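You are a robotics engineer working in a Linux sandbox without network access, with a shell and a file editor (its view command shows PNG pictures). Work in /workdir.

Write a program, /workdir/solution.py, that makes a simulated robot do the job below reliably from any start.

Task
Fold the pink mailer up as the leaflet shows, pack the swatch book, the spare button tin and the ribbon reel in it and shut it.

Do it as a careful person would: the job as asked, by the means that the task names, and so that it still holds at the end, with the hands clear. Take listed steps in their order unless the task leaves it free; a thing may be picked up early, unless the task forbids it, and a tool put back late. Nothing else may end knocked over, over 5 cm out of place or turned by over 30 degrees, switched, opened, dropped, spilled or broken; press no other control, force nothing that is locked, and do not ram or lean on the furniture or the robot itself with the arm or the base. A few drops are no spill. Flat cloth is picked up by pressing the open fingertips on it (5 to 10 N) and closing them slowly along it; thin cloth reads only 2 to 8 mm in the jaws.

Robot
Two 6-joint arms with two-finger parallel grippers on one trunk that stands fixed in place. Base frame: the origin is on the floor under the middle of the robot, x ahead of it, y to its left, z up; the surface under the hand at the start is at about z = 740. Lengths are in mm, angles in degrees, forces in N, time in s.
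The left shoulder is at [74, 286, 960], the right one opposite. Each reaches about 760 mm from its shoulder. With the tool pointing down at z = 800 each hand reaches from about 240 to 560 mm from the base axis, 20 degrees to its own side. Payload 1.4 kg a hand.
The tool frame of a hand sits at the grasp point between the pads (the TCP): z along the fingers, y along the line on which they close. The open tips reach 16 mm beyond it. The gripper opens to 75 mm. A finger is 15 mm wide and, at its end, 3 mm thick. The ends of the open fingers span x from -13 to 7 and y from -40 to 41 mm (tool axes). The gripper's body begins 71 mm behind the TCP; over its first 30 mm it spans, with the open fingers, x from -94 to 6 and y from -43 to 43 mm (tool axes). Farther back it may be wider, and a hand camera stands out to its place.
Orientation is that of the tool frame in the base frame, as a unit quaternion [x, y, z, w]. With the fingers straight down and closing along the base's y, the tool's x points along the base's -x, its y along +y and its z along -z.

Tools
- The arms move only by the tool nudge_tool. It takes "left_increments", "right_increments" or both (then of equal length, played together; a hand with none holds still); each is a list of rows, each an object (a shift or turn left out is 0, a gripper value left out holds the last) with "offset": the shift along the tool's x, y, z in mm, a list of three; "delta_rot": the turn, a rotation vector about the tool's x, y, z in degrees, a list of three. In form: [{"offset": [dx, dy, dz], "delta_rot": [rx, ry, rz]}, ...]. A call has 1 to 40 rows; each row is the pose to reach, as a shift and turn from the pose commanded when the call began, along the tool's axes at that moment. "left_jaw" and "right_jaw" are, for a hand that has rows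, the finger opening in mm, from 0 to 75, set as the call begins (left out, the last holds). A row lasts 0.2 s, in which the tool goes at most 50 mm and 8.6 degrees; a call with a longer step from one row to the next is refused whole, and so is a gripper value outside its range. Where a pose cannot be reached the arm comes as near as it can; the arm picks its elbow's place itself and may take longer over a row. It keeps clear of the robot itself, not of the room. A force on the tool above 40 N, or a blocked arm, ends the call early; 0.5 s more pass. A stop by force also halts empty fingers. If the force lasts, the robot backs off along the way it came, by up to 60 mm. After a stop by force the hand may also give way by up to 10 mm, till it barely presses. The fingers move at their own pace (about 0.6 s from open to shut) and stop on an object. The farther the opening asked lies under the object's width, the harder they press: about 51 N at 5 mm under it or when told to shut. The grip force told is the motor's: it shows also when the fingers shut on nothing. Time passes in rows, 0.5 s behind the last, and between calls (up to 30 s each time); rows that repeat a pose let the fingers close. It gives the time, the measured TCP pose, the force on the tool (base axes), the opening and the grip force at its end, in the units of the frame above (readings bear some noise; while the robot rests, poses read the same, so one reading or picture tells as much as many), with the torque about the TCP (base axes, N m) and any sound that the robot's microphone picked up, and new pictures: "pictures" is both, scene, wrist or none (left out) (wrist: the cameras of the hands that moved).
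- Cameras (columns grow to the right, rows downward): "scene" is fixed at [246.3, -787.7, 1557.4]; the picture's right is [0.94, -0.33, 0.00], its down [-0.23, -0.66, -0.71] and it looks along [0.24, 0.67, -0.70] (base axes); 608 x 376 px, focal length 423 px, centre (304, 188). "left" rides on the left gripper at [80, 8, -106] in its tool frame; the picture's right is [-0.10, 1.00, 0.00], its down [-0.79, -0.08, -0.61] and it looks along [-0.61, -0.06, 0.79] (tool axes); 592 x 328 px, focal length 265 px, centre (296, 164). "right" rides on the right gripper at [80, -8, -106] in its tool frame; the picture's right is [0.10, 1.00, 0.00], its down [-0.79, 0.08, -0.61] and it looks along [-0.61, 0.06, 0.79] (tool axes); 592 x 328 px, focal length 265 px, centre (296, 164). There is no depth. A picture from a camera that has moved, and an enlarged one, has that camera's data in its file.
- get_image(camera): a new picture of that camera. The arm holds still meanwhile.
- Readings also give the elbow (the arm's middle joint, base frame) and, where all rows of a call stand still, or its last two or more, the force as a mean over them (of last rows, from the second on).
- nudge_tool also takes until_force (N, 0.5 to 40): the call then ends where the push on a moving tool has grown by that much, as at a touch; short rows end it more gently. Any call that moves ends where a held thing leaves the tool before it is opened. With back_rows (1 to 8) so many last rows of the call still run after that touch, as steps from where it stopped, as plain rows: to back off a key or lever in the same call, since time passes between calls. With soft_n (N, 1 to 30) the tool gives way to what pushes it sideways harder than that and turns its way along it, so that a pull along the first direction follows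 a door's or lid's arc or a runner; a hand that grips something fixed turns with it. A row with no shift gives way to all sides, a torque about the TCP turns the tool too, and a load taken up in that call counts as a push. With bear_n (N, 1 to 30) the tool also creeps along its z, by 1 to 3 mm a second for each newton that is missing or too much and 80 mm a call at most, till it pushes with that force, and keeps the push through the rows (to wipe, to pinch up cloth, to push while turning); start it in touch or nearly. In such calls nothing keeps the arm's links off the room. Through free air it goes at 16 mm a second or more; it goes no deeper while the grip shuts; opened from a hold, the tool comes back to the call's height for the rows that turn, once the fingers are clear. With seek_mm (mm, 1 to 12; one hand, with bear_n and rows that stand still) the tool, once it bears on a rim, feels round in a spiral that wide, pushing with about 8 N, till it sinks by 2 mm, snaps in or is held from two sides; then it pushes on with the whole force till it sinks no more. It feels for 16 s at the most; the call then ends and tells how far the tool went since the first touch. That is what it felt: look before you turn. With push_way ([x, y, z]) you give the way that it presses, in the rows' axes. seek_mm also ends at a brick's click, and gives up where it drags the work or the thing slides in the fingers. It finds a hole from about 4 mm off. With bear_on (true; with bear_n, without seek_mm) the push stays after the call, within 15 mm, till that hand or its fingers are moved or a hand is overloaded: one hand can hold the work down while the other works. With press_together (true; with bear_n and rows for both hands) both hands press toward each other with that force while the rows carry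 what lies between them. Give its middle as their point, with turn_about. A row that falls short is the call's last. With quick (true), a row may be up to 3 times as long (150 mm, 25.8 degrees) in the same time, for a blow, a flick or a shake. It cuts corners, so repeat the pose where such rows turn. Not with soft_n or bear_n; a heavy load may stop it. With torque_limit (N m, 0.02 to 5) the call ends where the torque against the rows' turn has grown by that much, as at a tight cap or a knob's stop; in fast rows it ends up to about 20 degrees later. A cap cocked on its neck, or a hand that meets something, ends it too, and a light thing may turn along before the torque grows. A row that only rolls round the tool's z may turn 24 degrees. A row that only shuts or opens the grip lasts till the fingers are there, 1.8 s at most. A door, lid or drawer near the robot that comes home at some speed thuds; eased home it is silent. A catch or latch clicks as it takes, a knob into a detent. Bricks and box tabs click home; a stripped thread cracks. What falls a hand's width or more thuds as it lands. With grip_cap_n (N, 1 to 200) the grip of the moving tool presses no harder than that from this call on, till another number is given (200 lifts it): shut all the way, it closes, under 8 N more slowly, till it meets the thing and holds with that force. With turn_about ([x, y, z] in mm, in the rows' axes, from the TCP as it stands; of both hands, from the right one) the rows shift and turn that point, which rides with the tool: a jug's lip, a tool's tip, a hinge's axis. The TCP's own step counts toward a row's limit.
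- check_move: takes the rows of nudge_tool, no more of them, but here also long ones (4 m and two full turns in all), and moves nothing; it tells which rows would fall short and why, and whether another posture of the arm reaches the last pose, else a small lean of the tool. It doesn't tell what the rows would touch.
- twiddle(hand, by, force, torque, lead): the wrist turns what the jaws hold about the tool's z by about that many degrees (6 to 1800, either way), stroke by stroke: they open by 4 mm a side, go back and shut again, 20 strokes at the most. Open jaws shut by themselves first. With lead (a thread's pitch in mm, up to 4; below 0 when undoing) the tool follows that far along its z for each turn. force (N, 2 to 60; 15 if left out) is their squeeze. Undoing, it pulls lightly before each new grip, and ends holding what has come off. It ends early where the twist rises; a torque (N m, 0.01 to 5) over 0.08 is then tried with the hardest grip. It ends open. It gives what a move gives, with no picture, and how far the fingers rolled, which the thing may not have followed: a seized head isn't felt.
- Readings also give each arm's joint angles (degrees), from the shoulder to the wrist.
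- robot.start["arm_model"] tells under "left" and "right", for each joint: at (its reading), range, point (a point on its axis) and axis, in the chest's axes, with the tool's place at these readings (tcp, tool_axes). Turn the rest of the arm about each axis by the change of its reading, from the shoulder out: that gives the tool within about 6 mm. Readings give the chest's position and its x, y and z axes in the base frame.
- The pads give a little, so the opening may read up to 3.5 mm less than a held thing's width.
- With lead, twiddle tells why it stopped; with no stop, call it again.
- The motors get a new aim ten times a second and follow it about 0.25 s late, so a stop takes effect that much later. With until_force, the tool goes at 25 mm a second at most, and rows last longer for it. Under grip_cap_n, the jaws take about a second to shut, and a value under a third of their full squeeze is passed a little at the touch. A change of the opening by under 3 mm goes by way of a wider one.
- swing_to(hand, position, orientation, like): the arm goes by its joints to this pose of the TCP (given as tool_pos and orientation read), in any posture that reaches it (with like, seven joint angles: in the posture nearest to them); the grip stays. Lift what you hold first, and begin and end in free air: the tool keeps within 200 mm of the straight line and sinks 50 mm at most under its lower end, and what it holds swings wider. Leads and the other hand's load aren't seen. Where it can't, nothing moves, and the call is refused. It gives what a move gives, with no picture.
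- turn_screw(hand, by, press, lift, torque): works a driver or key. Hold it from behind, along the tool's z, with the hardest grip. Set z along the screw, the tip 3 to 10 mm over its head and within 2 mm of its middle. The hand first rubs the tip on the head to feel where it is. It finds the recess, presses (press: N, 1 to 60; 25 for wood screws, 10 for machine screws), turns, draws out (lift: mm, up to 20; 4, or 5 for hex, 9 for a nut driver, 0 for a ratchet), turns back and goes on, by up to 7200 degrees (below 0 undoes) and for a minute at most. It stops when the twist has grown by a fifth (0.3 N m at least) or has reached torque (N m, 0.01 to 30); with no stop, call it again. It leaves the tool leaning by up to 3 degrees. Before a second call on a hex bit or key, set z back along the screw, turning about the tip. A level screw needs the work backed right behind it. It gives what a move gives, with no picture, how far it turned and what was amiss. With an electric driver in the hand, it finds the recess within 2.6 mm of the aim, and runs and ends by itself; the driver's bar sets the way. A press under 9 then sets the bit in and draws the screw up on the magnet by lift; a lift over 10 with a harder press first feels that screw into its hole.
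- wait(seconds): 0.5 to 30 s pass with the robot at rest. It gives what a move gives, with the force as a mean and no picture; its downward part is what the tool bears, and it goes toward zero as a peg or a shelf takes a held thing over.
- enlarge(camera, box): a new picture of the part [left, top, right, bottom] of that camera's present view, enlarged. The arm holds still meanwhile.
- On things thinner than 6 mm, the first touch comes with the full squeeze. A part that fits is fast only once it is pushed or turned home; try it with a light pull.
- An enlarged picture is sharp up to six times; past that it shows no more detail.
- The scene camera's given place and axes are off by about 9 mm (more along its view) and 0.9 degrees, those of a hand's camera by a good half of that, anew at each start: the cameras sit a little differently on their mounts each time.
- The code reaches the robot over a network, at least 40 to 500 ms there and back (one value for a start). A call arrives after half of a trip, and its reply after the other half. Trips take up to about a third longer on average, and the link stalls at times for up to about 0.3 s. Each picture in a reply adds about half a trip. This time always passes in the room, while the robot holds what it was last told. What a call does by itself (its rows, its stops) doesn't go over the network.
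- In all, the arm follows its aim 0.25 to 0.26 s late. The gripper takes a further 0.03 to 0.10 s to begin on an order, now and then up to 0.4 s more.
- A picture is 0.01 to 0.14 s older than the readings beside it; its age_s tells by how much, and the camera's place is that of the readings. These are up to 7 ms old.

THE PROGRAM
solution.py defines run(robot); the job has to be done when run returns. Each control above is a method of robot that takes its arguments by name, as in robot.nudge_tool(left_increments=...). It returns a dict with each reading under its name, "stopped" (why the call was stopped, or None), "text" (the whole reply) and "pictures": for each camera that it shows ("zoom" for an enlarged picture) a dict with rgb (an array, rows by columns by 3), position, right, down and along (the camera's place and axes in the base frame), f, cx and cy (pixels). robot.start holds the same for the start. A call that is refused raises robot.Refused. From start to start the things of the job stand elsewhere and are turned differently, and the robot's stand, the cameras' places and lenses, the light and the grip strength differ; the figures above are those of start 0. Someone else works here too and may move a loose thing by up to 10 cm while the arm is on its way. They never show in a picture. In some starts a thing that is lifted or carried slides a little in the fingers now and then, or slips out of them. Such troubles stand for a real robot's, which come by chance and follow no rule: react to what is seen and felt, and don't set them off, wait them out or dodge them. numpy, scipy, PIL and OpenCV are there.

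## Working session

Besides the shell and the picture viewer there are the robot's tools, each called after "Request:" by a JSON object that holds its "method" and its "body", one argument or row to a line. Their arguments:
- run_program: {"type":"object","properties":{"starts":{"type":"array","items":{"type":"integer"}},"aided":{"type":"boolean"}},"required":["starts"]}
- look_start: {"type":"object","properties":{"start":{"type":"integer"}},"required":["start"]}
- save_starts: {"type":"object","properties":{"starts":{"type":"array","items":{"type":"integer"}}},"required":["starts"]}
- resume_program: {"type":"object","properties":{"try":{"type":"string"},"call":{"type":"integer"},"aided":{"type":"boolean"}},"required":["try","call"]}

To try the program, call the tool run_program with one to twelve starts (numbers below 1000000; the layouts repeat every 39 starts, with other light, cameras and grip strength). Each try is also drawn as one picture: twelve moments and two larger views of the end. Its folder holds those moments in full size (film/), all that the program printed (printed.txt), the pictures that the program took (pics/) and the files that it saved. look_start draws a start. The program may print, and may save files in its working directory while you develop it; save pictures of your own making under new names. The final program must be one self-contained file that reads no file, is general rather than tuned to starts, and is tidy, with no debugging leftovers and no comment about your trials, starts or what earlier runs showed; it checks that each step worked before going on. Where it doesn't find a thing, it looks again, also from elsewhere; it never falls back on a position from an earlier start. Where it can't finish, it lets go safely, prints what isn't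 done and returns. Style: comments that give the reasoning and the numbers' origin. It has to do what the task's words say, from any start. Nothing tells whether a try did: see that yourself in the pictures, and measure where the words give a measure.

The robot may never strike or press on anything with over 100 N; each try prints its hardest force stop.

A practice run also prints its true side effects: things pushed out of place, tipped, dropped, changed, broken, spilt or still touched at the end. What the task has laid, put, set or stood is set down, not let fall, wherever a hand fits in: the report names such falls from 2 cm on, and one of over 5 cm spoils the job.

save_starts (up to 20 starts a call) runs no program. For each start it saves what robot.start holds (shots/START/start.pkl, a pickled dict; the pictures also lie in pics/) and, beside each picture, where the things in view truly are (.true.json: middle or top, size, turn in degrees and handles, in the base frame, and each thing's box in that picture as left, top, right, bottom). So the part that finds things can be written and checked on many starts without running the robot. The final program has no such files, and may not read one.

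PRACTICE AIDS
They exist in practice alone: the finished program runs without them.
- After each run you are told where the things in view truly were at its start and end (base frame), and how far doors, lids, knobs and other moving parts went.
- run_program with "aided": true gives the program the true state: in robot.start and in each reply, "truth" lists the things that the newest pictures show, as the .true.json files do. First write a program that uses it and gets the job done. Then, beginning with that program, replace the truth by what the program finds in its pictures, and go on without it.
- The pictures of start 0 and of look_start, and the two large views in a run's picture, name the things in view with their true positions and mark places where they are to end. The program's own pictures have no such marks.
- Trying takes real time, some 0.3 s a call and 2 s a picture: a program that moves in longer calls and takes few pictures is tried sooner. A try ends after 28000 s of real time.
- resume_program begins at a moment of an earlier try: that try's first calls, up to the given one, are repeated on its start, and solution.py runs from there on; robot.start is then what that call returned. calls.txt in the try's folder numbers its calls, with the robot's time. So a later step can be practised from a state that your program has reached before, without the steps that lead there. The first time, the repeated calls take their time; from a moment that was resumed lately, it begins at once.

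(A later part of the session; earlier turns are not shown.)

Request:
{"method": "run_program", "body": {
  "starts": [207,216,227,233,202,226,196,203,209,212,214,222]
}}

```text
start 207: the program ran to its end; ended at 1246 s after 540 calls; force stops 1, the hardest at 40 N; side effects: none; picture: runs/081_start207/film.png
truly, at the start (base frame, mm): pink mailer middle [407.0, 86.0, 741.0], turned -61.0 degrees; swatch book middle [347.0, 465.0, 748.0], turned -83.0 degrees; pink mailer inside top [410.0, 87.0, 743.0], turned -61.0 degrees; spare button tin middle [417.0, -173.0, 748.0], turned 153.0 degrees; ribbon reel middle [287.0, -219.0, 748.0], turned 4.0 degrees; pink mailer right front ear middle [383.0, -60.0, 741.0], turned to -0.0 degrees (shut 90.0, open 0.0); pink mailer left wall top middle [324.0, 234.0, 741.0], turned to 0.0 degrees (shut 90.0, open 0.0); pink mailer left outer wall middle [343.0, 199.0, 741.0], turned to -0.0 degrees (shut 90.0, open 0.0); pink mailer left inner wall middle [304.0, 268.0, 741.0], turned to 0.0 degrees (shut 90.0, open 0.0); pink mailer left front ear middle [270.0, 141.0, 741.0], turned to -0.0 degrees (shut 90.0, open 0.0); pink mailer front wall middle [326.0, 40.0, 741.0], turned to 0.0 degrees (shut 90.0, open 0.0); pink mailer left back ear middle [430.0, 231.0, 741.0], turned to 0.0 degrees (shut 90.0, open 0.0); pink mailer right outer wall middle [470.0, -28.0, 741.0], turned to -0.0 degrees (shut 90.0, open 0.0); pink mailer right wall top middle [489.0, -63.0, 741.0], turned to 0.0 degrees (shut 90.0, open 0.0); pink mailer right inner wall middle [509.0, -97.0, 741.0], turned to 0.0 degrees (shut 90.0, open 0.0); pink mailer back wall middle [488.0, 131.0, 741.0], turned to -0.0 degrees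 (shut 90.0, open 0.0)
truly, at the end (base frame, mm): pink mailer middle [361.0, -48.0, 741.0], turned -51.0 degrees; pink mailer right front ear middle [393.0, -138.0, 777.0], turned to 89.5 degrees (shut 90.0, open 0.0); pink mailer right wall top middle [418.0, -118.0, 815.0], turned to 83.6 degrees (shut 90.0, open 0.0); pink mailer right outer wall middle [420.0, -120.0, 778.0], turned to 89.7 degrees (shut 90.0, open 0.0); pink mailer right inner wall middle [415.0, -115.0, 779.0], turned to 95.8 degrees (shut 90.0, open 0.0); pink mailer right lid wing middle [413.0, -109.0, 785.0], turned to 92.5 degrees (shut 90.0, open 0.0); pink mailer front wall middle [317.0, -84.0, 778.0], turned to 89.3 degrees (shut 90.0, open 0.0); pink mailer tuck flap middle [319.0, -82.0, 777.0], turned to 88.3 degrees (shut 90.0, open 0.0); pink mailer lid middle [361.0, -48.0, 812.0], turned to 91.4 degrees (shut 90.0, open 0.0); pink mailer left wall top middle [304.0, 22.0, 815.0], turned to 84.2 degrees (shut 90.0, open 0.0); pink mailer left outer wall middle [301.0, 24.0, 778.0], turned to 89.7 degrees (shut 90.0, open 0.0); pink mailer left inner wall middle [306.0, 19.0, 779.0], turned to 95.2 degrees (shut 90.0, open 0.0); pink mailer left lid wing middle [311.0, 16.0, 785.0], turned to 92.3 degrees (shut 90.0, open 0.0); pink mailer back wall middle [404.0, -13.0, 778.0], turned to 91.0 degrees (shut 90.0, open 0.0)
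truly, parts that move: pink mailer right front ear turns from 90 (shut) to 0 (open) degrees: -0 at the start, -28.4 to 171.9 on the way, 89.5 at the end; pink mailer left wall top turns from 90 (shut) to 0 (open) degrees: 0 at the start, -0.3 to 99.3 on the way, 84.2 at the end; pink mailer left outer wall turns from 90 (shut) to 0 (open) degrees: -0 at the start, -0.2 to 90.4 on the way, 89.7 at the end; pink mailer left inner wall turns from 90 (shut) to 0 (open) degrees: 0 at the start, 0 to 98.7 on the way, 95.2 at the end; pink mailer left front ear turns from 90 (shut) to 0 (open) degrees: -0 at the start, -28.4 to 171.5 on the way, 89.5 at the end; pink mailer front wall turns from 90 (shut) to 0 (open) degrees: 0 at the start, 0 to 147.8 on the way, 89.3 at the end; pink mailer left back ear turns from 90 (shut) to 0 (open) degrees: 0 at the start, -56.8 to 172 on the way, 89.5 at the end; pink mailer right outer wall turns from 90 (shut) to 0 (open) degrees: -0 at the start, -0.3 to 90.3 on the way, 89.7 at the end
The mailer is folded, packed and shut.

start 216: the program ran to its end; ended at 1116 s after 523 calls; force stops 0; side effects: none; picture: runs/081_start216/film.png
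truly, at the start (base frame, mm): pink mailer middle [401.0, 76.0, 741.0], turned -114.0 degrees; swatch book middle [378.0, 419.0, 748.0], turned 96.0 degrees; pink mailer inside top [404.0, 74.0, 743.0], turned -114.0 degrees; spare button tin middle [334.0, -435.0, 748.0], turned 62.0 degrees; ribbon reel middle [378.0, -239.0, 748.0], turned -78.0 degrees; pink mailer right inner wall middle [315.0, -115.0, 741.0], turned to 0.0 degrees (shut 90.0, open 0.0); pink mailer right wall top middle [331.0, -79.0, 741.0], turned to 0.0 degrees (shut 90.0, open 0.0); pink mailer front wall middle [316.0, 114.0, 741.0], turned to 0.0 degrees (shut 90.0, open 0.0); pink mailer right front ear middle [270.0, 9.0, 741.0], turned to -0.0 degrees (shut 90.0, open 0.0); pink mailer right outer wall middle [347.0, -43.0, 741.0], turned to -0.0 degrees (shut 90.0, open 0.0); pink mailer right back ear middle [437.0, -67.0, 741.0], turned to 0.0 degrees (shut 90.0, open 0.0); pink mailer left front ear middle [364.0, 219.0, 741.0], turned to -0.0 degrees (shut 90.0, open 0.0); pink mailer right lid wing middle [523.0, -99.0, 741.0], turned to 0.0 degrees (shut 90.0, open 0.0); pink mailer left outer wall middle [454.0, 194.0, 741.0], turned to -0.0 degrees (shut 90.0, open 0.0); pink mailer back wall middle [486.0, 38.0, 741.0], turned to -0.0 degrees (shut 90.0, open 0.0); pink mailer left wall top middle [470.0, 231.0, 741.0], turned to 0.0 degrees (shut 90.0, open 0.0)
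truly, at the end (base frame, mm): pink mailer right front ear middle [389.0, -125.0, 777.0], turned to 89.5 degrees (shut 90.0, open 0.0); pink mailer right wall top middle [413.0, -105.0, 815.0], turned to 81.6 degrees (shut 90.0, open 0.0); pink mailer right outer wall middle [415.0, -107.0, 778.0], turned to 89.7 degrees (shut 90.0, open 0.0); pink mailer right inner wall middle [411.0, -102.0, 780.0], turned to 97.7 degrees (shut 90.0, open 0.0); pink mailer right lid wing middle [409.0, -97.0, 785.0], turned to 91.7 degrees (shut 90.0, open 0.0); pink mailer front wall middle [312.0, -72.0, 778.0], turned to 89.3 degrees (shut 90.0, open 0.0); leaflet middle [687.0, -357.0, 873.0], turned -99.0 degrees; pink mailer tuck flap middle [314.0, -70.0, 777.0], turned to 88.3 degrees (shut 90.0, open 0.0); pink mailer lid middle [356.0, -35.0, 812.0], turned to 91.4 degrees (shut 90.0, open 0.0); pink mailer left wall top middle [298.0, 34.0, 815.0], turned to 84.2 degrees (shut 90.0, open 0.0); pink mailer left outer wall middle [296.0, 37.0, 778.0], turned to 89.7 degrees (shut 90.0, open 0.0); pink mailer left lid wing middle [306.0, 29.0, 785.0], turned to 91.4 degrees (shut 90.0, open 0.0); pink mailer left inner wall middle [301.0, 31.0, 779.0], turned to 95.2 degrees (shut 90.0, open 0.0); pink mailer back wall middle [399.0, 0.0, 778.0], turned to 91.0 degrees (shut 90.0, open 0.0)
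truly, parts that move: pink mailer right inner wall turns from 90 (shut) to 0 (open) degrees: 0 at the start, 0 to 110.9 on the way, 97.7 at the end; pink mailer right wall top turns from 90 (shut) to 0 (open) degrees: 0 at the start, -0.1 to 99.1 on the way, 81.6 at the end; pink mailer front wall turns from 90 (shut) to 0 (open) degrees: 0 at the start, 0 to 150.4 on the way, 89.3 at the end; pink mailer right front ear turns from 90 (shut) to 0 (open) degrees: -0 at the start, -39 to 170.4 on the way, 89.5 at the end; pink mailer right outer wall turns from 90 (shut) to 0 (open) degrees: -0 at the start, -0.3 to 90.4 on the way, 89.7 at the end; pink mailer right back ear turns from 90 (shut) to 0 (open) degrees: 0 at the start, -37.2 to 172 on the way, 89.5 at the end; pink mailer left front ear turns from 90 (shut) to 0 (open) degrees: -0 at the start, -39 to 171.4 on the way, 89.5 at the end; pink mailer right lid wing turns from 90 (shut) to 0 (open) degrees: 0 at the start, 0 to 172 on the way, 91.7 at the end
The mailer is folded, packed and shut.

start 227: the program ran to its end; ended at 1067 s after 500 calls; force stops 0; side effects: none; picture: runs/081_start227/film.png
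truly, at the start (base frame, mm): pink mailer middle [468.0, 211.0, 741.0], turned -12.0 degrees; swatch book middle [341.0, 574.0, 748.0], turned 33.0 degrees; pink mailer inside top [469.0, 215.0, 743.0], turned -12.0 degrees; spare button tin middle [546.0, -160.0, 748.0], turned 21.0 degrees; ribbon reel middle [323.0, -21.0, 748.0], turned 93.0 degrees; pink mailer left inner wall middle [264.0, 255.0, 741.0], turned to 0.0 degrees (shut 90.0, open 0.0); pink mailer left wall top middle [302.0, 247.0, 741.0], turned to 0.0 degrees (shut 90.0, open 0.0); pink mailer left outer wall middle [341.0, 238.0, 741.0], turned to -0.0 degrees (shut 90.0, open 0.0); pink mailer left front ear middle [337.0, 146.0, 741.0], turned to -0.0 degrees (shut 90.0, open 0.0); pink mailer left back ear middle [375.0, 325.0, 741.0], turned to 0.0 degrees (shut 90.0, open 0.0); pink mailer front wall middle [449.0, 120.0, 741.0], turned to 0.0 degrees (shut 90.0, open 0.0); pink mailer left lid wing middle [400.0, 414.0, 741.0], turned to 0.0 degrees (shut 90.0, open 0.0); pink mailer back wall middle [488.0, 302.0, 741.0], turned to -0.0 degrees (shut 90.0, open 0.0); pink mailer lid middle [507.0, 391.0, 741.0], turned to -0.0 degrees (shut 90.0, open 0.0); pink mailer right front ear middle [562.0, 97.0, 741.0], turned to -0.0 degrees (shut 90.0, open 0.0); pink mailer tuck flap middle [526.0, 477.0, 741.0], turned to -0.0 degrees (shut 90.0, open 0.0)
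truly, at the end (base frame, mm): pink mailer middle [360.0, -40.0, 741.0], turned -51.0 degrees; pink mailer right front ear middle [393.0, -130.0, 777.0], turned to 89.5 degrees (shut 90.0, open 0.0); pink mailer right wall top middle [417.0, -110.0, 815.0], turned to 80.4 degrees (shut 90.0, open 0.0); pink mailer right outer wall middle [420.0, -113.0, 778.0], turned to 89.7 degrees (shut 90.0, open 0.0); pink mailer right inner wall middle [415.0, -107.0, 780.0], turned to 99.0 degrees (shut 90.0, open 0.0); pink mailer right lid wing middle [413.0, -102.0, 785.0], turned to 91.1 degrees (shut 90.0, open 0.0); pink mailer front wall middle [316.0, -76.0, 778.0], turned to 89.2 degrees (shut 90.0, open 0.0); pink mailer tuck flap middle [319.0, -74.0, 777.0], turned to 88.3 degrees (shut 90.0, open 0.0); pink mailer lid middle [361.0, -40.0, 812.0], turned to 91.4 degrees (shut 90.0, open 0.0); pink mailer left wall top middle [303.0, 30.0, 815.0], turned to 81.1 degrees (shut 90.0, open 0.0); pink mailer left outer wall middle [301.0, 32.0, 778.0], turned to 89.7 degrees (shut 90.0, open 0.0); pink mailer left lid wing middle [310.0, 24.0, 785.0], turned to 91.5 degrees (shut 90.0, open 0.0); pink mailer left inner wall middle [306.0, 27.0, 780.0], turned to 98.2 degrees (shut 90.0, open 0.0); pink mailer back wall middle [404.0, -5.0, 778.0], turned to 91.0 degrees (shut 90.0, open 0.0)
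truly, parts that move: pink mailer left inner wall turns from 90 (shut) to 0 (open) degrees: 0 at the start, 0 to 110.5 on the way, 98.2 at the end; pink mailer left wall top turns from 90 (shut) to 0 (open) degrees: 0 at the start, 0 to 99 on the way, 81.1 at the end; pink mailer left outer wall turns from 90 (shut) to 0 (open) degrees: -0 at the start, -0.3 to 90.4 on the way, 89.7 at the end; pink mailer left front ear turns from 90 (shut) to 0 (open) degrees: -0 at the start, -28.6 to 169.3 on the way, 89.5 at the end; pink mailer left back ear turns from 90 (shut) to 0 (open) degrees: 0 at the start, -53.1 to 172 on the way, 89.5 at the end; pink mailer front wall turns from 90 (shut) to 0 (open) degrees: 0 at the start, 0 to 147.8 on the way, 89.2 at the end; pink mailer left lid wing turns from 90 (shut) to 0 (open) degrees: 0 at the start, 0 to 171.9 on the way, 91.5 at the end; pink mailer back wall turns from 90 (shut) to 0 (open) degrees: -0 at the start, -0 to 153.8 on the way, 91 at the end
The mailer is folded, packed and shut.

start 233: the program ran to its end; ended at 1287 s after 545 calls; force stops 0; side effects: none; picture: runs/081_start233/film.png
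truly, at the start (base frame, mm): pink mailer middle [373.0, 97.0, 741.0], turned -159.0 degrees; swatch book middle [419.0, 321.0, 748.0], turned 165.0 degrees; pink mailer inside top [374.0, 93.0, 743.0], turned -159.0 degrees; spare button tin middle [370.0, -286.0, 748.0], turned -176.0 degrees; ribbon reel middle [528.0, -265.0, 748.0], turned 109.0 degrees; pink mailer front wall middle [340.0, 184.0, 741.0], turned to 0.0 degrees (shut 90.0, open 0.0); pink mailer right front ear middle [233.0, 142.0, 741.0], turned to -0.0 degrees (shut 90.0, open 0.0); pink mailer right outer wall middle [251.0, 51.0, 741.0], turned to -0.0 degrees (shut 90.0, open 0.0); pink mailer right back ear middle [297.0, -29.0, 741.0], turned to 0.0 degrees (shut 90.0, open 0.0); pink mailer back wall middle [406.0, 10.0, 741.0], turned to -0.0 degrees (shut 90.0, open 0.0); pink mailer left front ear middle [448.0, 223.0, 741.0], turned to -0.0 degrees (shut 90.0, open 0.0); pink mailer left outer wall middle [495.0, 143.0, 741.0], turned to -0.0 degrees (shut 90.0, open 0.0); pink mailer left back ear middle [513.0, 52.0, 741.0], turned to 0.0 degrees (shut 90.0, open 0.0); pink mailer left wall top middle [532.0, 157.0, 741.0], turned to 0.0 degrees (shut 90.0, open 0.0); pink mailer right lid wing middle [336.0, -114.0, 741.0], turned to 0.0 degrees (shut 90.0, open 0.0); pink mailer lid middle [438.0, -76.0, 741.0], turned to -0.0 degrees (shut 90.0, open 0.0)
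truly, at the end (base frame, mm): pink mailer middle [353.0, -34.0, 741.0], turned -50.0 degrees; pink mailer right front ear middle [387.0, -124.0, 777.0], turned to 89.5 degrees (shut 90.0, open 0.0); pink mailer right wall top middle [411.0, -103.0, 815.0], turned to 81.5 degrees (shut 90.0, open 0.0); pink mailer right outer wall middle [414.0, -106.0, 778.0], turned to 89.7 degrees (shut 90.0, open 0.0); pink mailer right inner wall middle [409.0, -100.0, 780.0], turned to 97.9 degrees (shut 90.0, open 0.0); pink mailer right lid wing middle [407.0, -95.0, 785.0], turned to 92.0 degrees (shut 90.0, open 0.0); pink mailer front wall middle [310.0, -71.0, 778.0], turned to 89.3 degrees (shut 90.0, open 0.0); pink mailer tuck flap middle [312.0, -69.0, 777.0], turned to 88.3 degrees (shut 90.0, open 0.0); pink mailer lid middle [353.0, -34.0, 812.0], turned to 91.4 degrees (shut 90.0, open 0.0); pink mailer left wall top middle [295.0, 35.0, 815.0], turned to 85.7 degrees (shut 90.0, open 0.0); pink mailer left outer wall middle [293.0, 37.0, 778.0], turned to 89.6 degrees (shut 90.0, open 0.0); pink mailer left inner wall middle [297.0, 32.0, 779.0], turned to 93.7 degrees (shut 90.0, open 0.0); pink mailer left lid wing middle [303.0, 29.0, 785.0], turned to 92.4 degrees (shut 90.0, open 0.0); pink mailer back wall middle [396.0, 2.0, 778.0], turned to 91.0 degrees (shut 90.0, open 0.0); leaflet middle [733.0, -228.0, 873.0], turned -90.0 degrees
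truly, parts that move: pink mailer front wall turns from 90 (shut) to 0 (open) degrees: 0 at the start, 0 to 149 on the way, 89.3 at the end; pink mailer right front ear turns from 90 (shut) to 0 (open) degrees: -0 at the start, -34 to 172 on the way, 89.5 at the end; pink mailer right outer wall turns from 90 (shut) to 0 (open) degrees: -0 at the start, -0.1 to 90.4 on the way, 89.7 at the end; pink mailer right back ear turns from 90 (shut) to 0 (open) degrees: 0 at the start, -40.6 to 172 on the way, 89.5 at the end; pink mailer back wall turns from 90 (shut) to 0 (open) degrees: -0 at the start, -0 to 152.4 on the way, 91 at the end; pink mailer left front ear turns from 90 (shut) to 0 (open) degrees: -0 at the start, -34 to 172 on the way, 89.5 at the end; pink mailer left outer wall turns from 90 (shut) to 0 (open) degrees: -0 at the start, -0.4 to 90.4 on the way, 89.6 at the end; pink mailer left back ear turns from 90 (shut) to 0 (open) degrees: 0 at the start, -40.6 to 172 on the way, 89.5 at the end
The mailer is folded, packed and shut.

start 202: the program ran to its end; ended at 1152 s after 513 calls; force stops 0; side effects: none; picture: runs/081_start202/film.png
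truly, at the start (base frame, mm): pink mailer middle [518.0, 87.0, 741.0], turned 9.0 degrees; swatch book middle [339.0, 550.0, 748.0], turned -156.0 degrees; pink mailer inside top [517.0, 91.0, 743.0], turned 9.0 degrees; spare button tin middle [488.0, -276.0, 748.0], turned -45.0 degrees; ribbon reel middle [400.0, -218.0, 748.0], turned -94.0 degrees; pink mailer left front ear middle [418.0, -21.0, 741.0], turned to -0.0 degrees (shut 90.0, open 0.0); pink mailer left back ear middle [390.0, 160.0, 741.0], turned to 0.0 degrees (shut 90.0, open 0.0); pink mailer left inner wall middle [311.0, 56.0, 741.0], turned to 0.0 degrees (shut 90.0, open 0.0); pink mailer left lid wing middle [383.0, 253.0, 741.0], turned to 0.0 degrees (shut 90.0, open 0.0); pink mailer left wall top middle [350.0, 62.0, 741.0], turned to 0.0 degrees (shut 90.0, open 0.0); pink mailer left outer wall middle [389.0, 68.0, 741.0], turned to -0.0 degrees (shut 90.0, open 0.0); pink mailer front wall middle [532.0, -5.0, 741.0], turned to 0.0 degrees (shut 90.0, open 0.0); pink mailer back wall middle [504.0, 179.0, 741.0], turned to -0.0 degrees (shut 90.0, open 0.0); pink mailer lid middle [490.0, 269.0, 741.0], turned to -0.0 degrees (shut 90.0, open 0.0); pink mailer tuck flap middle [477.0, 356.0, 741.0], turned to -0.0 degrees (shut 90.0, open 0.0); pink mailer right lid wing middle [598.0, 285.0, 741.0], turned to 0.0 degrees (shut 90.0, open 0.0)
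truly, at the end (base frame, mm): pink mailer middle [359.0, -41.0, 741.0], turned -51.0 degrees; pink mailer right wall top middle [416.0, -111.0, 815.0], turned to 80.5 degrees (shut 90.0, open 0.0); pink mailer right outer wall middle [418.0, -114.0, 778.0], turned to 89.7 degrees (shut 90.0, open 0.0); pink mailer right inner wall middle [413.0, -108.0, 780.0], turned to 98.9 degrees (shut 90.0, open 0.0); pink mailer right lid wing middle [412.0, -103.0, 785.0], turned to 91.8 degrees (shut 90.0, open 0.0); pink mailer front wall middle [315.0, -77.0, 778.0], turned to 89.3 degrees (shut 90.0, open 0.0); pink mailer tuck flap middle [317.0, -75.0, 777.0], turned to 88.3 degrees (shut 90.0, open 0.0); pink mailer lid middle [359.0, -41.0, 812.0], turned to 91.4 degrees (shut 90.0, open 0.0); pink mailer left wall top middle [303.0, 29.0, 815.0], turned to 81.1 degrees (shut 90.0, open 0.0); pink mailer left outer wall middle [301.0, 32.0, 778.0], turned to 89.7 degrees (shut 90.0, open 0.0); pink mailer left inner wall middle [305.0, 26.0, 780.0], turned to 98.2 degrees (shut 90.0, open 0.0); pink mailer left lid wing middle [310.0, 23.0, 785.0], turned to 92.1 degrees (shut 90.0, open 0.0); pink mailer back wall middle [403.0, -6.0, 778.0], turned to 91.0 degrees (shut 90.0, open 0.0)
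truly, parts that move: pink mailer left front ear turns from 90 (shut) to 0 (open) degrees: -0 at the start, -32.4 to 172 on the way, 89.5 at the end; pink mailer left back ear turns from 90 (shut) to 0 (open) degrees: 0 at the start, -32.2 to 172 on the way, 89.5 at the end; pink mailer left inner wall turns from 90 (shut) to 0 (open) degrees: 0 at the start, 0 to 109.6 on the way, 98.2 at the end; pink mailer left lid wing turns from 90 (shut) to 0 (open) degrees: 0 at the start, 0 to 172 on the way, 92.1 at the end; pink mailer left wall top turns from 90 (shut) to 0 (open) degrees: 0 at the start, 0 to 99 on the way, 81.1 at the end; pink mailer left outer wall turns from 90 (shut) to 0 (open) degrees: -0 at the start, -0.3 to 90.4 on the way, 89.7 at the end; pink mailer front wall turns from 90 (shut) to 0 (open) degrees: 0 at the start, 0 to 148.8 on the way, 89.3 at the end; pink mailer back wall turns from 90 (shut) to 0 (open) degrees: -0 at the start, -0 to 149.9 on the way, 91 at the end
The mailer is folded, packed and shut.

start 226: the program ran to its end; ended at 1136 s after 541 calls; force stops 0; side effects: none; picture: runs/081_start226/film.png
truly, at the start (base frame, mm): pink mailer middle [383.0, 109.0, 741.0], turned -61.0 degrees; swatch book middle [445.0, 527.0, 748.0], turned -136.0 degrees; pink mailer inside top [387.0, 111.0, 743.0], turned -61.0 degrees; spare button tin middle [329.0, -224.0, 748.0], turned 24.0 degrees; ribbon reel middle [424.0, -225.0, 748.0], turned -14.0 degrees; pink mailer right front ear middle [360.0, -36.0, 741.0], turned to -0.0 degrees (shut 90.0, open 0.0); pink mailer left front ear middle [247.0, 165.0, 741.0], turned to -0.0 degrees (shut 90.0, open 0.0); pink mailer front wall middle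 [303.0, 64.0, 741.0], turned to -0.0 degrees (shut 90.0, open 0.0); pink mailer right outer wall middle [447.0, -5.0, 741.0], turned to -0.0 degrees (shut 90.0, open 0.0); pink mailer right wall top middle [466.0, -40.0, 741.0], turned to 0.0 degrees (shut 90.0, open 0.0); pink mailer left outer wall middle [320.0, 222.0, 741.0], turned to -0.0 degrees (shut 90.0, open 0.0); pink mailer right inner wall middle [485.0, -74.0, 741.0], turned to 0.0 degrees (shut 90.0, open 0.0); pink mailer left wall top middle [301.0, 257.0, 741.0], turned to 0.0 degrees (shut 90.0, open 0.0); pink mailer left inner wall middle [282.0, 291.0, 741.0], turned to 0.0 degrees (shut 90.0, open 0.0); pink mailer left back ear middle [407.0, 254.0, 741.0], turned to 0.0 degrees (shut 90.0, open 0.0); pink mailer back wall middle [465.0, 154.0, 741.0], turned to -0.0 degrees (shut 90.0, open 0.0)
truly, at the end (base frame, mm): pink mailer right front ear middle [382.0, -129.0, 777.0], turned to 89.5 degrees (shut 90.0, open 0.0); pink mailer right wall top middle [407.0, -108.0, 815.0], turned to 81.6 degrees (shut 90.0, open 0.0); pink mailer right outer wall middle [409.0, -111.0, 778.0], turned to 89.7 degrees (shut 90.0, open 0.0); pink mailer right inner wall middle [404.0, -106.0, 780.0], turned to 97.8 degrees (shut 90.0, open 0.0); pink mailer right lid wing middle [402.0, -100.0, 785.0], turned to 91.9 degrees (shut 90.0, open 0.0); pink mailer front wall middle [305.0, -75.0, 778.0], turned to 89.3 degrees (shut 90.0, open 0.0); pink mailer tuck flap middle [308.0, -73.0, 777.0], turned to 88.3 degrees (shut 90.0, open 0.0); pink mailer lid middle [350.0, -39.0, 812.0], turned to 91.4 degrees (shut 90.0, open 0.0); pink mailer left wall top middle [292.0, 31.0, 815.0], turned to 81.4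 degrees (shut 90.0, open 0.0); pink mailer left outer wall middle [290.0, 33.0, 778.0], turned to 89.7 degrees (shut 90.0, open 0.0); pink mailer left inner wall middle [294.0, 28.0, 780.0], turned to 97.9 degrees (shut 90.0, open 0.0); pink mailer left lid wing middle [299.0, 25.0, 785.0], turned to 91.8 degrees (shut 90.0, open 0.0); pink mailer back wall middle [392.0, -3.0, 778.0], turned to 91.0 degrees (shut 90.0, open 0.0)
truly, parts that move: pink mailer right front ear turns from 90 (shut) to 0 (open) degrees: -0 at the start, -38.5 to 171.1 on the way, 89.5 at the end; pink mailer left front ear turns from 90 (shut) to 0 (open) degrees: -0 at the start, -38.5 to 172 on the way, 89.5 at the end; pink mailer front wall turns from 90 (shut) to 0 (open) degrees: -0 at the start, -0 to 150.1 on the way, 89.3 at the end; pink mailer right outer wall turns from 90 (shut) to 0 (open) degrees: -0 at the start, -0 to 90.4 on the way, 89.7 at the end; pink mailer right wall top turns from 90 (shut) to 0 (open) degrees: 0 at the start, -0.1 to 97.9 on the way, 81.6 at the end; pink mailer left outer wall turns from 90 (shut) to 0 (open) degrees: -0 at the start, -0.1 to 90.4 on the way, 89.7 at the end; pink mailer right inner wall turns from 90 (shut) to 0 (open) degrees: 0 at the start, -0.1 to 110 on the way, 97.8 at the end; pink mailer left wall top turns from 90 (shut) to 0 (open) degrees: 0 at the start, 0 to 98.6 on the way, 81.4 at the end
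The mailer is folded, packed and shut.

start 196: the program ran to its end; ended at 1127 s after 514 calls; force stops 0; side effects: none; picture: runs/081_start196/film.png
truly, at the start (base frame, mm): pink mailer middle [345.0, -17.0, 741.0], turned -91.0 degrees; swatch book middle [463.0, 406.0, 748.0], turned 6.0 degrees; pink mailer inside top [349.0, -17.0, 743.0], turned -91.0 degrees; spare button tin middle [465.0, -368.0, 748.0], turned -126.0 degrees; ribbon reel middle [474.0, -256.0, 748.0], turned 5.0 degrees; pink mailer left outer wall middle [348.0, 113.0, 741.0], turned to -0.0 degrees (shut 90.0, open 0.0); pink mailer right outer wall middle [342.0, -147.0, 741.0], turned to -0.0 degrees (shut 90.0, open 0.0); pink mailer right wall top middle [341.0, -187.0, 741.0], turned to 0.0 degrees (shut 90.0, open 0.0); pink mailer left wall top middle [349.0, 153.0, 741.0], turned to 0.0 degrees (shut 90.0, open 0.0); pink mailer left front ear middle [256.0, 100.0, 741.0], turned to -0.0 degrees (shut 90.0, open 0.0); pink mailer right inner wall middle [340.0, -226.0, 741.0], turned to 0.0 degrees (shut 90.0, open 0.0); pink mailer right back ear middle [434.0, -134.0, 741.0], turned to 0.0 degrees (shut 90.0, open 0.0); pink mailer left inner wall middle [350.0, 192.0, 741.0], turned to 0.0 degrees (shut 90.0, open 0.0); pink mailer right front ear middle [251.0, -130.0, 741.0], turned to -0.0 degrees (shut 90.0, open 0.0); pink mailer left back ear middle [440.0, 96.0, 741.0], turned to 0.0 degrees (shut 90.0, open 0.0); pink mailer front wall middle [252.0, -15.0, 741.0], turned to -0.0 degrees (shut 90.0, open 0.0)
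truly, at the end (base frame, mm): pink mailer right wall top middle [402.0, -105.0, 815.0], turned to 84.0 degrees (shut 90.0, open 0.0); pink mailer right outer wall middle [404.0, -107.0, 778.0], turned to 89.7 degrees (shut 90.0, open 0.0); pink mailer right inner wall middle [399.0, -102.0, 779.0], turned to 95.4 degrees (shut 90.0, open 0.0); pink mailer right lid wing middle [398.0, -96.0, 785.0], turned to 91.6 degrees (shut 90.0, open 0.0); pink mailer front wall middle [301.0, -70.0, 778.0], turned to 89.3 degrees (shut 90.0, open 0.0); pink mailer tuck flap middle [303.0, -68.0, 777.0], turned to 88.3 degrees (shut 90.0, open 0.0); pink mailer lid middle [345.0, -34.0, 812.0], turned to 91.4 degrees (shut 90.0, open 0.0); pink mailer left wall top middle [288.0, 36.0, 815.0], turned to 82.2 degrees (shut 90.0, open 0.0); leaflet middle [695.0, -324.0, 873.0], turned -96.0 degrees; pink mailer left outer wall middle [286.0, 38.0, 778.0], turned to 89.7 degrees (shut 90.0, open 0.0); pink mailer left inner wall middle [291.0, 33.0, 779.0], turned to 97.2 degrees (shut 90.0, open 0.0); pink mailer left lid wing middle [295.0, 30.0, 785.0], turned to 91.7 degrees (shut 90.0, open 0.0); pink mailer back wall middle [388.0, 1.0, 778.0], turned to 91.0 degrees (shut 90.0, open 0.0)
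truly, parts that move: pink mailer left outer wall turns from 90 (shut) to 0 (open) degrees: -0 at the start, -0.4 to 90.4 on the way, 89.7 at the end; pink mailer right outer wall turns from 90 (shut) to 0 (open) degrees: -0 at the start, -0.2 to 90.3 on the way, 89.7 at the end; pink mailer right wall top turns from 90 (shut) to 0 (open) degrees: 0 at the start, -0.1 to 99.1 on the way, 84 at the end; pink mailer left wall top turns from 90 (shut) to 0 (open) degrees: 0 at the start, -0.1 to 99.1 on the way, 82.2 at the end; pink mailer left front ear turns from 90 (shut) to 0 (open) degrees: -0 at the start, -39.7 to 171.3 on the way, 89.5 at the end; pink mailer right inner wall turns from 90 (shut) to 0 (open) degrees: 0 at the start, 0 to 103 on the way, 95.4 at the end; pink mailer right back ear turns from 90 (shut) to 0 (open) degrees: 0 at the start, -36.1 to 172 on the way, 89.5 at the end; pink mailer left inner wall turns from 90 (shut) to 0 (open) degrees: 0 at the start, 0 to 108.2 on the way, 97.2 at the end
The mailer is folded, packed and shut.

start 203: the program ran to its end; ended at 1090 s after 523 calls; force stops 0; side effects: none; picture: runs/081_start203/film.png
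truly, at the start (base frame, mm): pink mailer middle [455.0, 207.0, 741.0], turned -9.0 degrees; swatch book middle [315.0, 510.0, 748.0], turned 5.0 degrees; pink mailer inside top [455.0, 211.0, 743.0], turned -9.0 degrees; spare button tin middle [479.0, -171.0, 748.0], turned 6.0 degrees; ribbon reel middle [503.0, -343.0, 748.0], turned -170.0 degrees; pink mailer left wall top middle [287.0, 234.0, 741.0], turned to 0.0 degrees (shut 90.0, open 0.0); pink mailer left outer wall middle [326.0, 228.0, 741.0], turned to -0.0 degrees (shut 90.0, open 0.0); pink mailer left inner wall middle [248.0, 241.0, 741.0], turned to 0.0 degrees (shut 90.0, open 0.0); pink mailer left back ear middle [356.0, 316.0, 741.0], turned to 0.0 degrees (shut 90.0, open 0.0); pink mailer left front ear middle [326.0, 135.0, 741.0], turned to -0.0 degrees (shut 90.0, open 0.0); pink mailer left lid wing middle [377.0, 406.0, 741.0], turned to 0.0 degrees (shut 90.0, open 0.0); pink mailer back wall middle [470.0, 299.0, 741.0], turned to -0.0 degrees (shut 90.0, open 0.0); pink mailer front wall middle [439.0, 115.0, 741.0], turned to 0.0 degrees (shut 90.0, open 0.0); pink mailer lid middle [485.0, 389.0, 741.0], turned to -0.0 degrees (shut 90.0, open 0.0); pink mailer right back ear middle [583.0, 278.0, 741.0], turned to 0.0 degrees (shut 90.0, open 0.0); pink mailer right outer wall middle [583.0, 186.0, 741.0], turned to -0.0 degrees (shut 90.0, open 0.0)
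truly, at the end (base frame, mm): pink mailer middle [360.0, -40.0, 741.0], turned -51.0 degrees; pink mailer right front ear middle [392.0, -130.0, 777.0], turned to 89.5 degrees (shut 90.0, open 0.0); pink mailer right wall top middle [417.0, -110.0, 815.0], turned to 80.2 degrees (shut 90.0, open 0.0); pink mailer right outer wall middle [419.0, -113.0, 778.0], turned to 89.7 degrees (shut 90.0, open 0.0); pink mailer right inner wall middle [415.0, -107.0, 780.0], turned to 99.2 degrees (shut 90.0, open 0.0); pink mailer front wall middle [316.0, -76.0, 778.0], turned to 88.5 degrees (shut 90.0, open 0.0); pink mailer tuck flap middle [318.0, -74.0, 777.0], turned to 88.3 degrees (shut 90.0, open 0.0); pink mailer lid middle [361.0, -40.0, 812.0], turned to 91.4 degrees (shut 90.0, open 0.0); pink mailer left wall top middle [304.0, 30.0, 815.0], turned to 82.6 degrees (shut 90.0, open 0.0); pink mailer left outer wall middle [302.0, 33.0, 778.0], turned to 89.7 degrees (shut 90.0, open 0.0); pink mailer left lid wing middle [311.0, 25.0, 785.0], turned to 91.1 degrees (shut 90.0, open 0.0); pink mailer left inner wall middle [306.0, 27.0, 779.0], turned to 96.8 degrees (shut 90.0, open 0.0); pink mailer back wall middle [404.0, -5.0, 778.0], turned to 91.0 degrees (shut 90.0, open 0.0); leaflet middle [717.0, -207.0, 873.0], turned -78.0 degrees
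truly, parts that move: pink mailer left wall top turns from 90 (shut) to 0 (open) degrees: 0 at the start, 0 to 94.1 on the way, 82.6 at the end; pink mailer left outer wall turns from 90 (shut) to 0 (open) degrees: -0 at the start, -0 to 90.4 on the way, 89.7 at the end; pink mailer left inner wall turns from 90 (shut) to 0 (open) degrees: 0 at the start, 0 to 105.1 on the way, 96.8 at the end; pink mailer left back ear turns from 90 (shut) to 0 (open) degrees: 0 at the start, -33.6 to 172 on the way, 89.5 at the end; pink mailer left front ear turns from 90 (shut) to 0 (open) degrees: -0 at the start, -30.7 to 172 on the way, 89.5 at the end; pink mailer left lid wing turns from 90 (shut) to 0 (open) degrees: 0 at the start, 0 to 172 on the way, 91.1 at the end; pink mailer back wall turns from 90 (shut) to 0 (open) degrees: -0 at the start, -0 to 150.4 on the way, 91 at the end; pink mailer front wall turns from 90 (shut) to 0 (open) degrees: 0 at the start, 0 to 148.2 on the way, 88.5 at the end
The mailer is folded, packed and shut.

start 209: the program ran to its end; ended at 1236 s after 536 calls; force stops 0; side effects: none; picture: runs/081_start209/film.png
truly, at the start (base frame, mm): pink mailer middle [400.0, 16.0, 741.0], turned -104.0 degrees; swatch book middle [383.0, 391.0, 748.0], turned 45.0 degrees; pink mailer inside top [404.0, 15.0, 743.0], turned -104.0 degrees; spare button tin middle [329.0, -287.0, 748.0], turned -170.0 degrees; ribbon reel middle [558.0, -221.0, 748.0], turned -163.0 degrees; pink mailer left front ear middle [339.0, 150.0, 741.0], turned to -0.0 degrees (shut 90.0, open 0.0); pink mailer front wall middle [310.0, 39.0, 741.0], turned to -0.0 degrees (shut 90.0, open 0.0); pink mailer left outer wall middle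 [431.0, 142.0, 741.0], turned to -0.0 degrees (shut 90.0, open 0.0); pink mailer left wall top middle [441.0, 181.0, 741.0], turned to 0.0 degrees (shut 90.0, open 0.0); pink mailer left inner wall middle [450.0, 219.0, 741.0], turned to 0.0 degrees (shut 90.0, open 0.0); pink mailer right wall top middle [359.0, -149.0, 741.0], turned to 0.0 degrees (shut 90.0, open 0.0); pink mailer right inner wall middle [350.0, -187.0, 741.0], turned to 0.0 degrees (shut 90.0, open 0.0); pink mailer right outer wall middle [369.0, -110.0, 741.0], turned to -0.0 degrees (shut 90.0, open 0.0); pink mailer right front ear middle [284.0, -74.0, 741.0], turned to -0.0 degrees (shut 90.0, open 0.0); pink mailer left back ear middle [517.0, 106.0, 741.0], turned to 0.0 degrees (shut 90.0, open 0.0); pink mailer right back ear middle [461.0, -118.0, 741.0], turned to 0.0 degrees (shut 90.0, open 0.0)
truly, at the end (base frame, mm): pink mailer right wall top middle [426.0, -108.0, 815.0], turned to 82.4 degrees (shut 90.0, open 0.0); pink mailer right outer wall middle [428.0, -110.0, 778.0], turned to 89.7 degrees (shut 90.0, open 0.0); pink mailer right inner wall middle [424.0, -105.0, 779.0], turned to 97.0 degrees (shut 90.0, open 0.0); pink mailer right lid wing middle [422.0, -100.0, 785.0], turned to 91.7 degrees (shut 90.0, open 0.0); pink mailer front wall middle [325.0, -73.0, 778.0], turned to 89.3 degrees (shut 90.0, open 0.0); pink mailer tuck flap middle [328.0, -71.0, 777.0], turned to 88.3 degrees (shut 90.0, open 0.0); pink mailer lid middle [370.0, -37.0, 812.0], turned to 91.4 degrees (shut 90.0, open 0.0); pink mailer left wall top middle [314.0, 33.0, 815.0], turned to 82.4 degrees (shut 90.0, open 0.0); pink mailer left outer wall middle [312.0, 36.0, 778.0], turned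 to 89.7 degrees (shut 90.0, open 0.0); pink mailer left inner wall middle [316.0, 30.0, 779.0], turned to 97.0 degrees (shut 90.0, open 0.0); pink mailer left lid wing middle [321.0, 27.0, 785.0], turned to 92.5 degrees (shut 90.0, open 0.0); pink mailer back wall middle [414.0, -3.0, 778.0], turned to 91.0 degrees (shut 90.0, open 0.0)
truly, parts that move: pink mailer left front ear turns from 90 (shut) to 0 (open) degrees: -0 at the start, -27.9 to 172 on the way, 89.5 at the end; pink mailer front wall turns from 90 (shut) to 0 (open) degrees: -0 at the start, -0 to 147.4 on the way, 89.3 at the end; pink mailer left outer wall turns from 90 (shut) to 0 (open) degrees: -0 at the start, -0.1 to 90.3 on the way, 89.7 at the end; pink mailer left wall top turns from 90 (shut) to 0 (open) degrees: 0 at the start, -0.1 to 99.3 on the way, 82.4 at the end; pink mailer left inner wall turns from 90 (shut) to 0 (open) degrees: 0 at the start, 0 to 99.2 on the way, 97 at the end; pink mailer right wall top turns from 90 (shut) to 0 (open) degrees: 0 at the start, -0.1 to 99.2 on the way, 82.4 at the end; pink mailer right inner wall turns from 90 (shut) to 0 (open) degrees: 0 at the start, 0 to 110.4 on the way, 97 at the end; pink mailer right outer wall turns from 90 (shut) to 0 (open) degrees: -0 at the start, -0.3 to 90.3 on the way, 89.7 at the end
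The mailer is folded, packed and shut.

start 212: the program ran to its end; ended at 1265 s after 508 calls; force stops 0; side effects: none; picture: runs/081_start212/film.png
truly, at the start (base frame, mm): pink mailer middle [442.0, 132.0, 741.0], turned -78.0 degrees; swatch book middle [348.0, 433.0, 748.0], turned 154.0 degrees; pink mailer inside top [446.0, 132.0, 743.0], turned -78.0 degrees; spare button tin middle [393.0, -122.0, 748.0], turned -169.0 degrees; ribbon reel middle [376.0, -256.0, 748.0], turned -157.0 degrees; pink mailer left front ear middle [329.0, 225.0, 741.0], turned to -0.0 degrees (shut 90.0, open 0.0); pink mailer left outer wall middle [416.0, 259.0, 741.0], turned to -0.0 degrees (shut 90.0, open 0.0); pink mailer front wall middle [352.0, 112.0, 741.0], turned to -0.0 degrees (shut 90.0, open 0.0); pink mailer left wall top middle [407.0, 298.0, 741.0], turned to 0.0 degrees (shut 90.0, open 0.0); pink mailer left inner wall middle [399.0, 336.0, 741.0], turned to 0.0 degrees (shut 90.0, open 0.0); pink mailer right front ear middle [377.0, 0.0, 741.0], turned to -0.0 degrees (shut 90.0, open 0.0); pink mailer left back ear middle [508.0, 263.0, 741.0], turned to 0.0 degrees (shut 90.0, open 0.0); pink mailer back wall middle [534.0, 151.0, 741.0], turned to -0.0 degrees (shut 90.0, open 0.0); pink mailer right outer wall middle [469.0, 4.0, 741.0], turned to -0.0 degrees (shut 90.0, open 0.0); pink mailer right wall top middle [478.0, -35.0, 741.0], turned to 0.0 degrees (shut 90.0, open 0.0); pink mailer right inner wall middle [486.0, -73.0, 741.0], turned to 0.0 degrees (shut 90.0, open 0.0)
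truly, at the end (base frame, mm): pink mailer right front ear middle [383.0, -126.0, 777.0], turned to 89.5 degrees (shut 90.0, open 0.0); pink mailer right wall top middle [408.0, -106.0, 815.0], turned to 82.6 degrees (shut 90.0, open 0.0); pink mailer right outer wall middle [410.0, -108.0, 778.0], turned to 89.7 degrees (shut 90.0, open 0.0); pink mailer right inner wall middle [405.0, -103.0, 779.0], turned to 96.8 degrees (shut 90.0, open 0.0); pink mailer right lid wing middle [403.0, -97.0, 785.0], turned to 92.8 degrees (shut 90.0, open 0.0); pink mailer front wall middle [307.0, -72.0, 778.0], turned to 89.3 degrees (shut 90.0, open 0.0); pink mailer tuck flap middle [309.0, -70.0, 777.0], turned to 88.3 degrees (shut 90.0, open 0.0); pink mailer lid middle [351.0, -36.0, 812.0], turned to 91.4 degrees (shut 90.0, open 0.0); pink mailer left wall top middle [294.0, 34.0, 815.0], turned to 81.1 degrees (shut 90.0, open 0.0); pink mailer left outer wall middle [292.0, 37.0, 778.0], turned to 89.7 degrees (shut 90.0, open 0.0); pink mailer left inner wall middle [297.0, 31.0, 780.0], turned to 98.2 degrees (shut 90.0, open 0.0); pink mailer left lid wing middle [302.0, 28.0, 785.0], turned to 92.7 degrees (shut 90.0, open 0.0); pink mailer back wall middle [394.0, -1.0, 778.0], turned to 91.0 degrees (shut 90.0, open 0.0)
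truly, parts that move: pink mailer left front ear turns from 90 (shut) to 0 (open) degrees: -0 at the start, -41.1 to 170.6 on the way, 89.5 at the end; pink mailer left outer wall turns from 90 (shut) to 0 (open) degrees: -0 at the start, -0.2 to 90.4 on the way, 89.7 at the end; pink mailer front wall turns from 90 (shut) to 0 (open) degrees: -0 at the start, -0 to 150.9 on the way, 89.3 at the end; pink mailer left wall top turns from 90 (shut) to 0 (open) degrees: 0 at the start, -0.1 to 95 on the way, 81.1 at the end; pink mailer left inner wall turns from 90 (shut) to 0 (open) degrees: 0 at the start, 0 to 109.6 on the way, 98.2 at the end; pink mailer right front ear turns from 90 (shut) to 0 (open) degrees: -0 at the start, -41.1 to 172 on the way, 89.5 at the end; pink mailer left back ear turns from 90 (shut) to 0 (open) degrees: 0 at the start, -38.7 to 171.9 on the way, 89.5 at the end; pink mailer back wall turns from 90 (shut) to 0 (open) degrees: -0 at the start, -0 to 151.5 on the way, 91 at the end
The mailer is folded, packed and shut.

start 214: the program ran to its end; ended at 1136 s after 542 calls; force stops 1, the hardest at 40 N; side effects: none; picture: runs/081_start214/film.png
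truly, at the start (base frame, mm): pink mailer middle [451.0, 152.0, 741.0], turned -51.0 degrees; swatch book middle [427.0, 470.0, 748.0], turned 175.0 degrees; pink mailer inside top [454.0, 154.0, 743.0], turned -51.0 degrees; spare button tin middle [423.0, -271.0, 748.0], turned 20.0 degrees; ribbon reel middle [437.0, -350.0, 748.0], turned -91.0 degrees; pink mailer left front ear middle [307.0, 183.0, 741.0], turned to -0.0 degrees (shut 90.0, open 0.0); pink mailer front wall middle [379.0, 93.0, 741.0], turned to 0.0 degrees (shut 90.0, open 0.0); pink mailer left outer wall middle [369.0, 253.0, 741.0], turned to -0.0 degrees (shut 90.0, open 0.0); pink mailer left wall top middle [344.0, 284.0, 741.0], turned to 0.0 degrees (shut 90.0, open 0.0); pink mailer left inner wall middle [320.0, 314.0, 741.0], turned to 0.0 degrees (shut 90.0, open 0.0); pink mailer left back ear middle [450.0, 299.0, 741.0], turned to 0.0 degrees (shut 90.0, open 0.0); pink mailer right front ear middle [452.0, 4.0, 741.0], turned to -0.0 degrees (shut 90.0, open 0.0); pink mailer back wall middle [523.0, 210.0, 741.0], turned to -0.0 degrees (shut 90.0, open 0.0); pink mailer right outer wall middle [533.0, 50.0, 741.0], turned to -0.0 degrees (shut 90.0, open 0.0); pink mailer left lid wing middle [525.0, 352.0, 741.0], turned to 0.0 degrees (shut 90.0, open 0.0); pink mailer right wall top middle [558.0, 19.0, 741.0], turned to 0.0 degrees (shut 90.0, open 0.0)
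truly, at the end (base frame, mm): pink mailer right front ear middle [391.0, -131.0, 777.0], turned to 89.5 degrees (shut 90.0, open 0.0); pink mailer right wall top middle [416.0, -112.0, 815.0], turned to 80.8 degrees (shut 90.0, open 0.0); pink mailer right outer wall middle [418.0, -114.0, 778.0], turned to 89.7 degrees (shut 90.0, open 0.0); pink mailer right inner wall middle [414.0, -109.0, 780.0], turned to 98.6 degrees (shut 90.0, open 0.0); pink mailer right lid wing middle [412.0, -104.0, 785.0], turned to 91.3 degrees (shut 90.0, open 0.0); pink mailer front wall middle [316.0, -75.0, 778.0], turned to 89.3 degrees (shut 90.0, open 0.0); pink mailer tuck flap middle [318.0, -74.0, 777.0], turned to 88.3 degrees (shut 90.0, open 0.0); pink mailer lid middle [361.0, -40.0, 812.0], turned to 91.4 degrees (shut 90.0, open 0.0); pink mailer left wall top middle [305.0, 31.0, 815.0], turned to 80.6 degrees (shut 90.0, open 0.0); pink mailer left outer wall middle [303.0, 33.0, 778.0], turned to 89.7 degrees (shut 90.0, open 0.0); pink mailer left inner wall middle [308.0, 28.0, 780.0], turned to 98.8 degrees (shut 90.0, open 0.0); pink mailer left lid wing middle [312.0, 25.0, 785.0], turned to 91.4 degrees (shut 90.0, open 0.0); pink mailer back wall middle [405.0, -6.0, 778.0], turned to 91.0 degrees (shut 90.0, open 0.0); leaflet middle [729.0, -233.0, 873.0], turned -80.0 degrees
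truly, parts that move: pink mailer left front ear turns from 90 (shut) to 0 (open) degrees: -0 at the start, -34 to 172 on the way, 89.5 at the end; pink mailer front wall turns from 90 (shut) to 0 (open) degrees: 0 at the start, 0 to 149 on the way, 89.3 at the end; pink mailer left outer wall turns from 90 (shut) to 0 (open) degrees: -0 at the start, -0.1 to 90.4 on the way, 89.7 at the end; pink mailer left wall top turns from 90 (shut) to 0 (open) degrees: 0 at the start, 0 to 99.3 on the way, 80.6 at the end; pink mailer left inner wall turns from 90 (shut) to 0 (open) degrees: 0 at the start, 0 to 110.8 on the way, 98.8 at the end; pink mailer left back ear turns from 90 (shut) to 0 (open) degrees: 0 at the start, -42.5 to 172 on the way, 89.5 at the end; pink mailer right front ear turns from 90 (shut) to 0 (open) degrees: -0 at the start, -34 to 169.6 on the way, 89.5 at the end; pink mailer back wall turns from 90 (shut) to 0 (open) degrees: -0 at the start, -0 to 152.6 on the way, 91 at the end
The mailer is folded, packed and shut.

start 222: the program ran to its end; ended at 1131 s after 535 calls; force stops 0; side effects: none; picture: runs/081_start222/film.png
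truly, at the start (base frame, mm): pink mailer middle [394.0, -29.0, 741.0], turned -65.0 degrees; swatch book middle [390.0, 272.0, 748.0], turned 88.0 degrees; pink mailer inside top [398.0, -27.0, 743.0], turned -65.0 degrees; spare button tin middle [323.0, -272.0, 748.0], turned -15.0 degrees; ribbon reel middle [536.0, -369.0, 748.0], turned -169.0 degrees; pink mailer left front ear middle [262.0, 37.0, 741.0], turned to -0.0 degrees (shut 90.0, open 0.0); pink mailer right front ear middle [360.0, -172.0, 741.0], turned to -0.0 degrees (shut 90.0, open 0.0); pink mailer left outer wall middle [339.0, 89.0, 741.0], turned to -0.0 degrees (shut 90.0, open 0.0); pink mailer left wall top middle [322.0, 125.0, 741.0], turned to 0.0 degrees (shut 90.0, open 0.0); pink mailer left inner wall middle [306.0, 161.0, 741.0], turned to 0.0 degrees (shut 90.0, open 0.0); pink mailer front wall middle [310.0, -68.0, 741.0], turned to 0.0 degrees (shut 90.0, open 0.0); pink mailer right wall top middle [466.0, -183.0, 741.0], turned to 0.0 degrees (shut 90.0, open 0.0); pink mailer right outer wall middle [449.0, -147.0, 741.0], turned to -0.0 degrees (shut 90.0, open 0.0); pink mailer right inner wall middle [482.0, -218.0, 741.0], turned to 0.0 degrees (shut 90.0, open 0.0); pink mailer left back ear middle [428.0, 114.0, 741.0], turned to 0.0 degrees (shut 90.0, open 0.0); pink mailer back wall middle [478.0, 11.0, 741.0], turned to -0.0 degrees (shut 90.0, open 0.0)
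truly, at the end (base frame, mm): pink mailer right front ear middle [399.0, -132.0, 777.0], turned to 89.5 degrees (shut 90.0, open 0.0); pink mailer right wall top middle [423.0, -112.0, 815.0], turned to 80.9 degrees (shut 90.0, open 0.0); pink mailer right outer wall middle [425.0, -115.0, 778.0], turned to 89.7 degrees (shut 90.0, open 0.0); pink mailer right inner wall middle [421.0, -109.0, 780.0], turned to 98.5 degrees (shut 90.0, open 0.0); pink mailer right lid wing middle [419.0, -104.0, 785.0], turned to 91.8 degrees (shut 90.0, open 0.0); pink mailer front wall middle [322.0, -79.0, 778.0], turned to 89.3 degrees (shut 90.0, open 0.0); pink mailer tuck flap middle [324.0, -77.0, 777.0], turned to 88.3 degrees (shut 90.0, open 0.0); pink mailer lid middle [366.0, -42.0, 812.0], turned to 91.4 degrees (shut 90.0, open 0.0); pink mailer left wall top middle [309.0, 27.0, 815.0], turned to 81.9 degrees (shut 90.0, open 0.0); pink mailer left outer wall middle [307.0, 30.0, 778.0], turned to 89.7 degrees (shut 90.0, open 0.0); pink mailer left inner wall middle [311.0, 24.0, 780.0], turned to 97.4 degrees (shut 90.0, open 0.0); pink mailer left lid wing middle [316.0, 21.0, 785.0], turned to 91.7 degrees (shut 90.0, open 0.0); pink mailer back wall middle [409.0, -7.0, 778.0], turned to 91.0 degrees (shut 90.0, open 0.0); leaflet middle [759.0, -387.0, 873.0], turned -98.0 degrees
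truly, parts that move: pink mailer left front ear turns from 90 (shut) to 0 (open) degrees: -0 at the start, -32 to 171.9 on the way, 89.5 at the end; pink mailer right front ear turns from 90 (shut) to 0 (open) degrees: -0 at the start, -32 to 169.1 on the way, 89.5 at the end; pink mailer left outer wall turns from 90 (shut) to 0 (open) degrees: -0 at the start, -0 to 90.4 on the way, 89.7 at the end; pink mailer left wall top turns from 90 (shut) to 0 (open) degrees: 0 at the start, -0.1 to 99.1 on the way, 81.9 at the end; pink mailer left inner wall turns from 90 (shut) to 0 (open) degrees: 0 at the start, 0 to 99.4 on the way, 97.4 at the end; pink mailer front wall turns from 90 (shut) to 0 (open) degrees: 0 at the start, 0 to 148.5 on the way, 89.3 at the end; pink mailer right wall top turns from 90 (shut) to 0 (open) degrees: 0 at the start, 0 to 99.2 on the way, 80.9 at the end; pink mailer right outer wall turns from 90 (shut) to 0 (open) degrees: -0 at the start, -0.1 to 90.4 on the way, 89.7 at the end
The mailer is folded, packed and shut.
```

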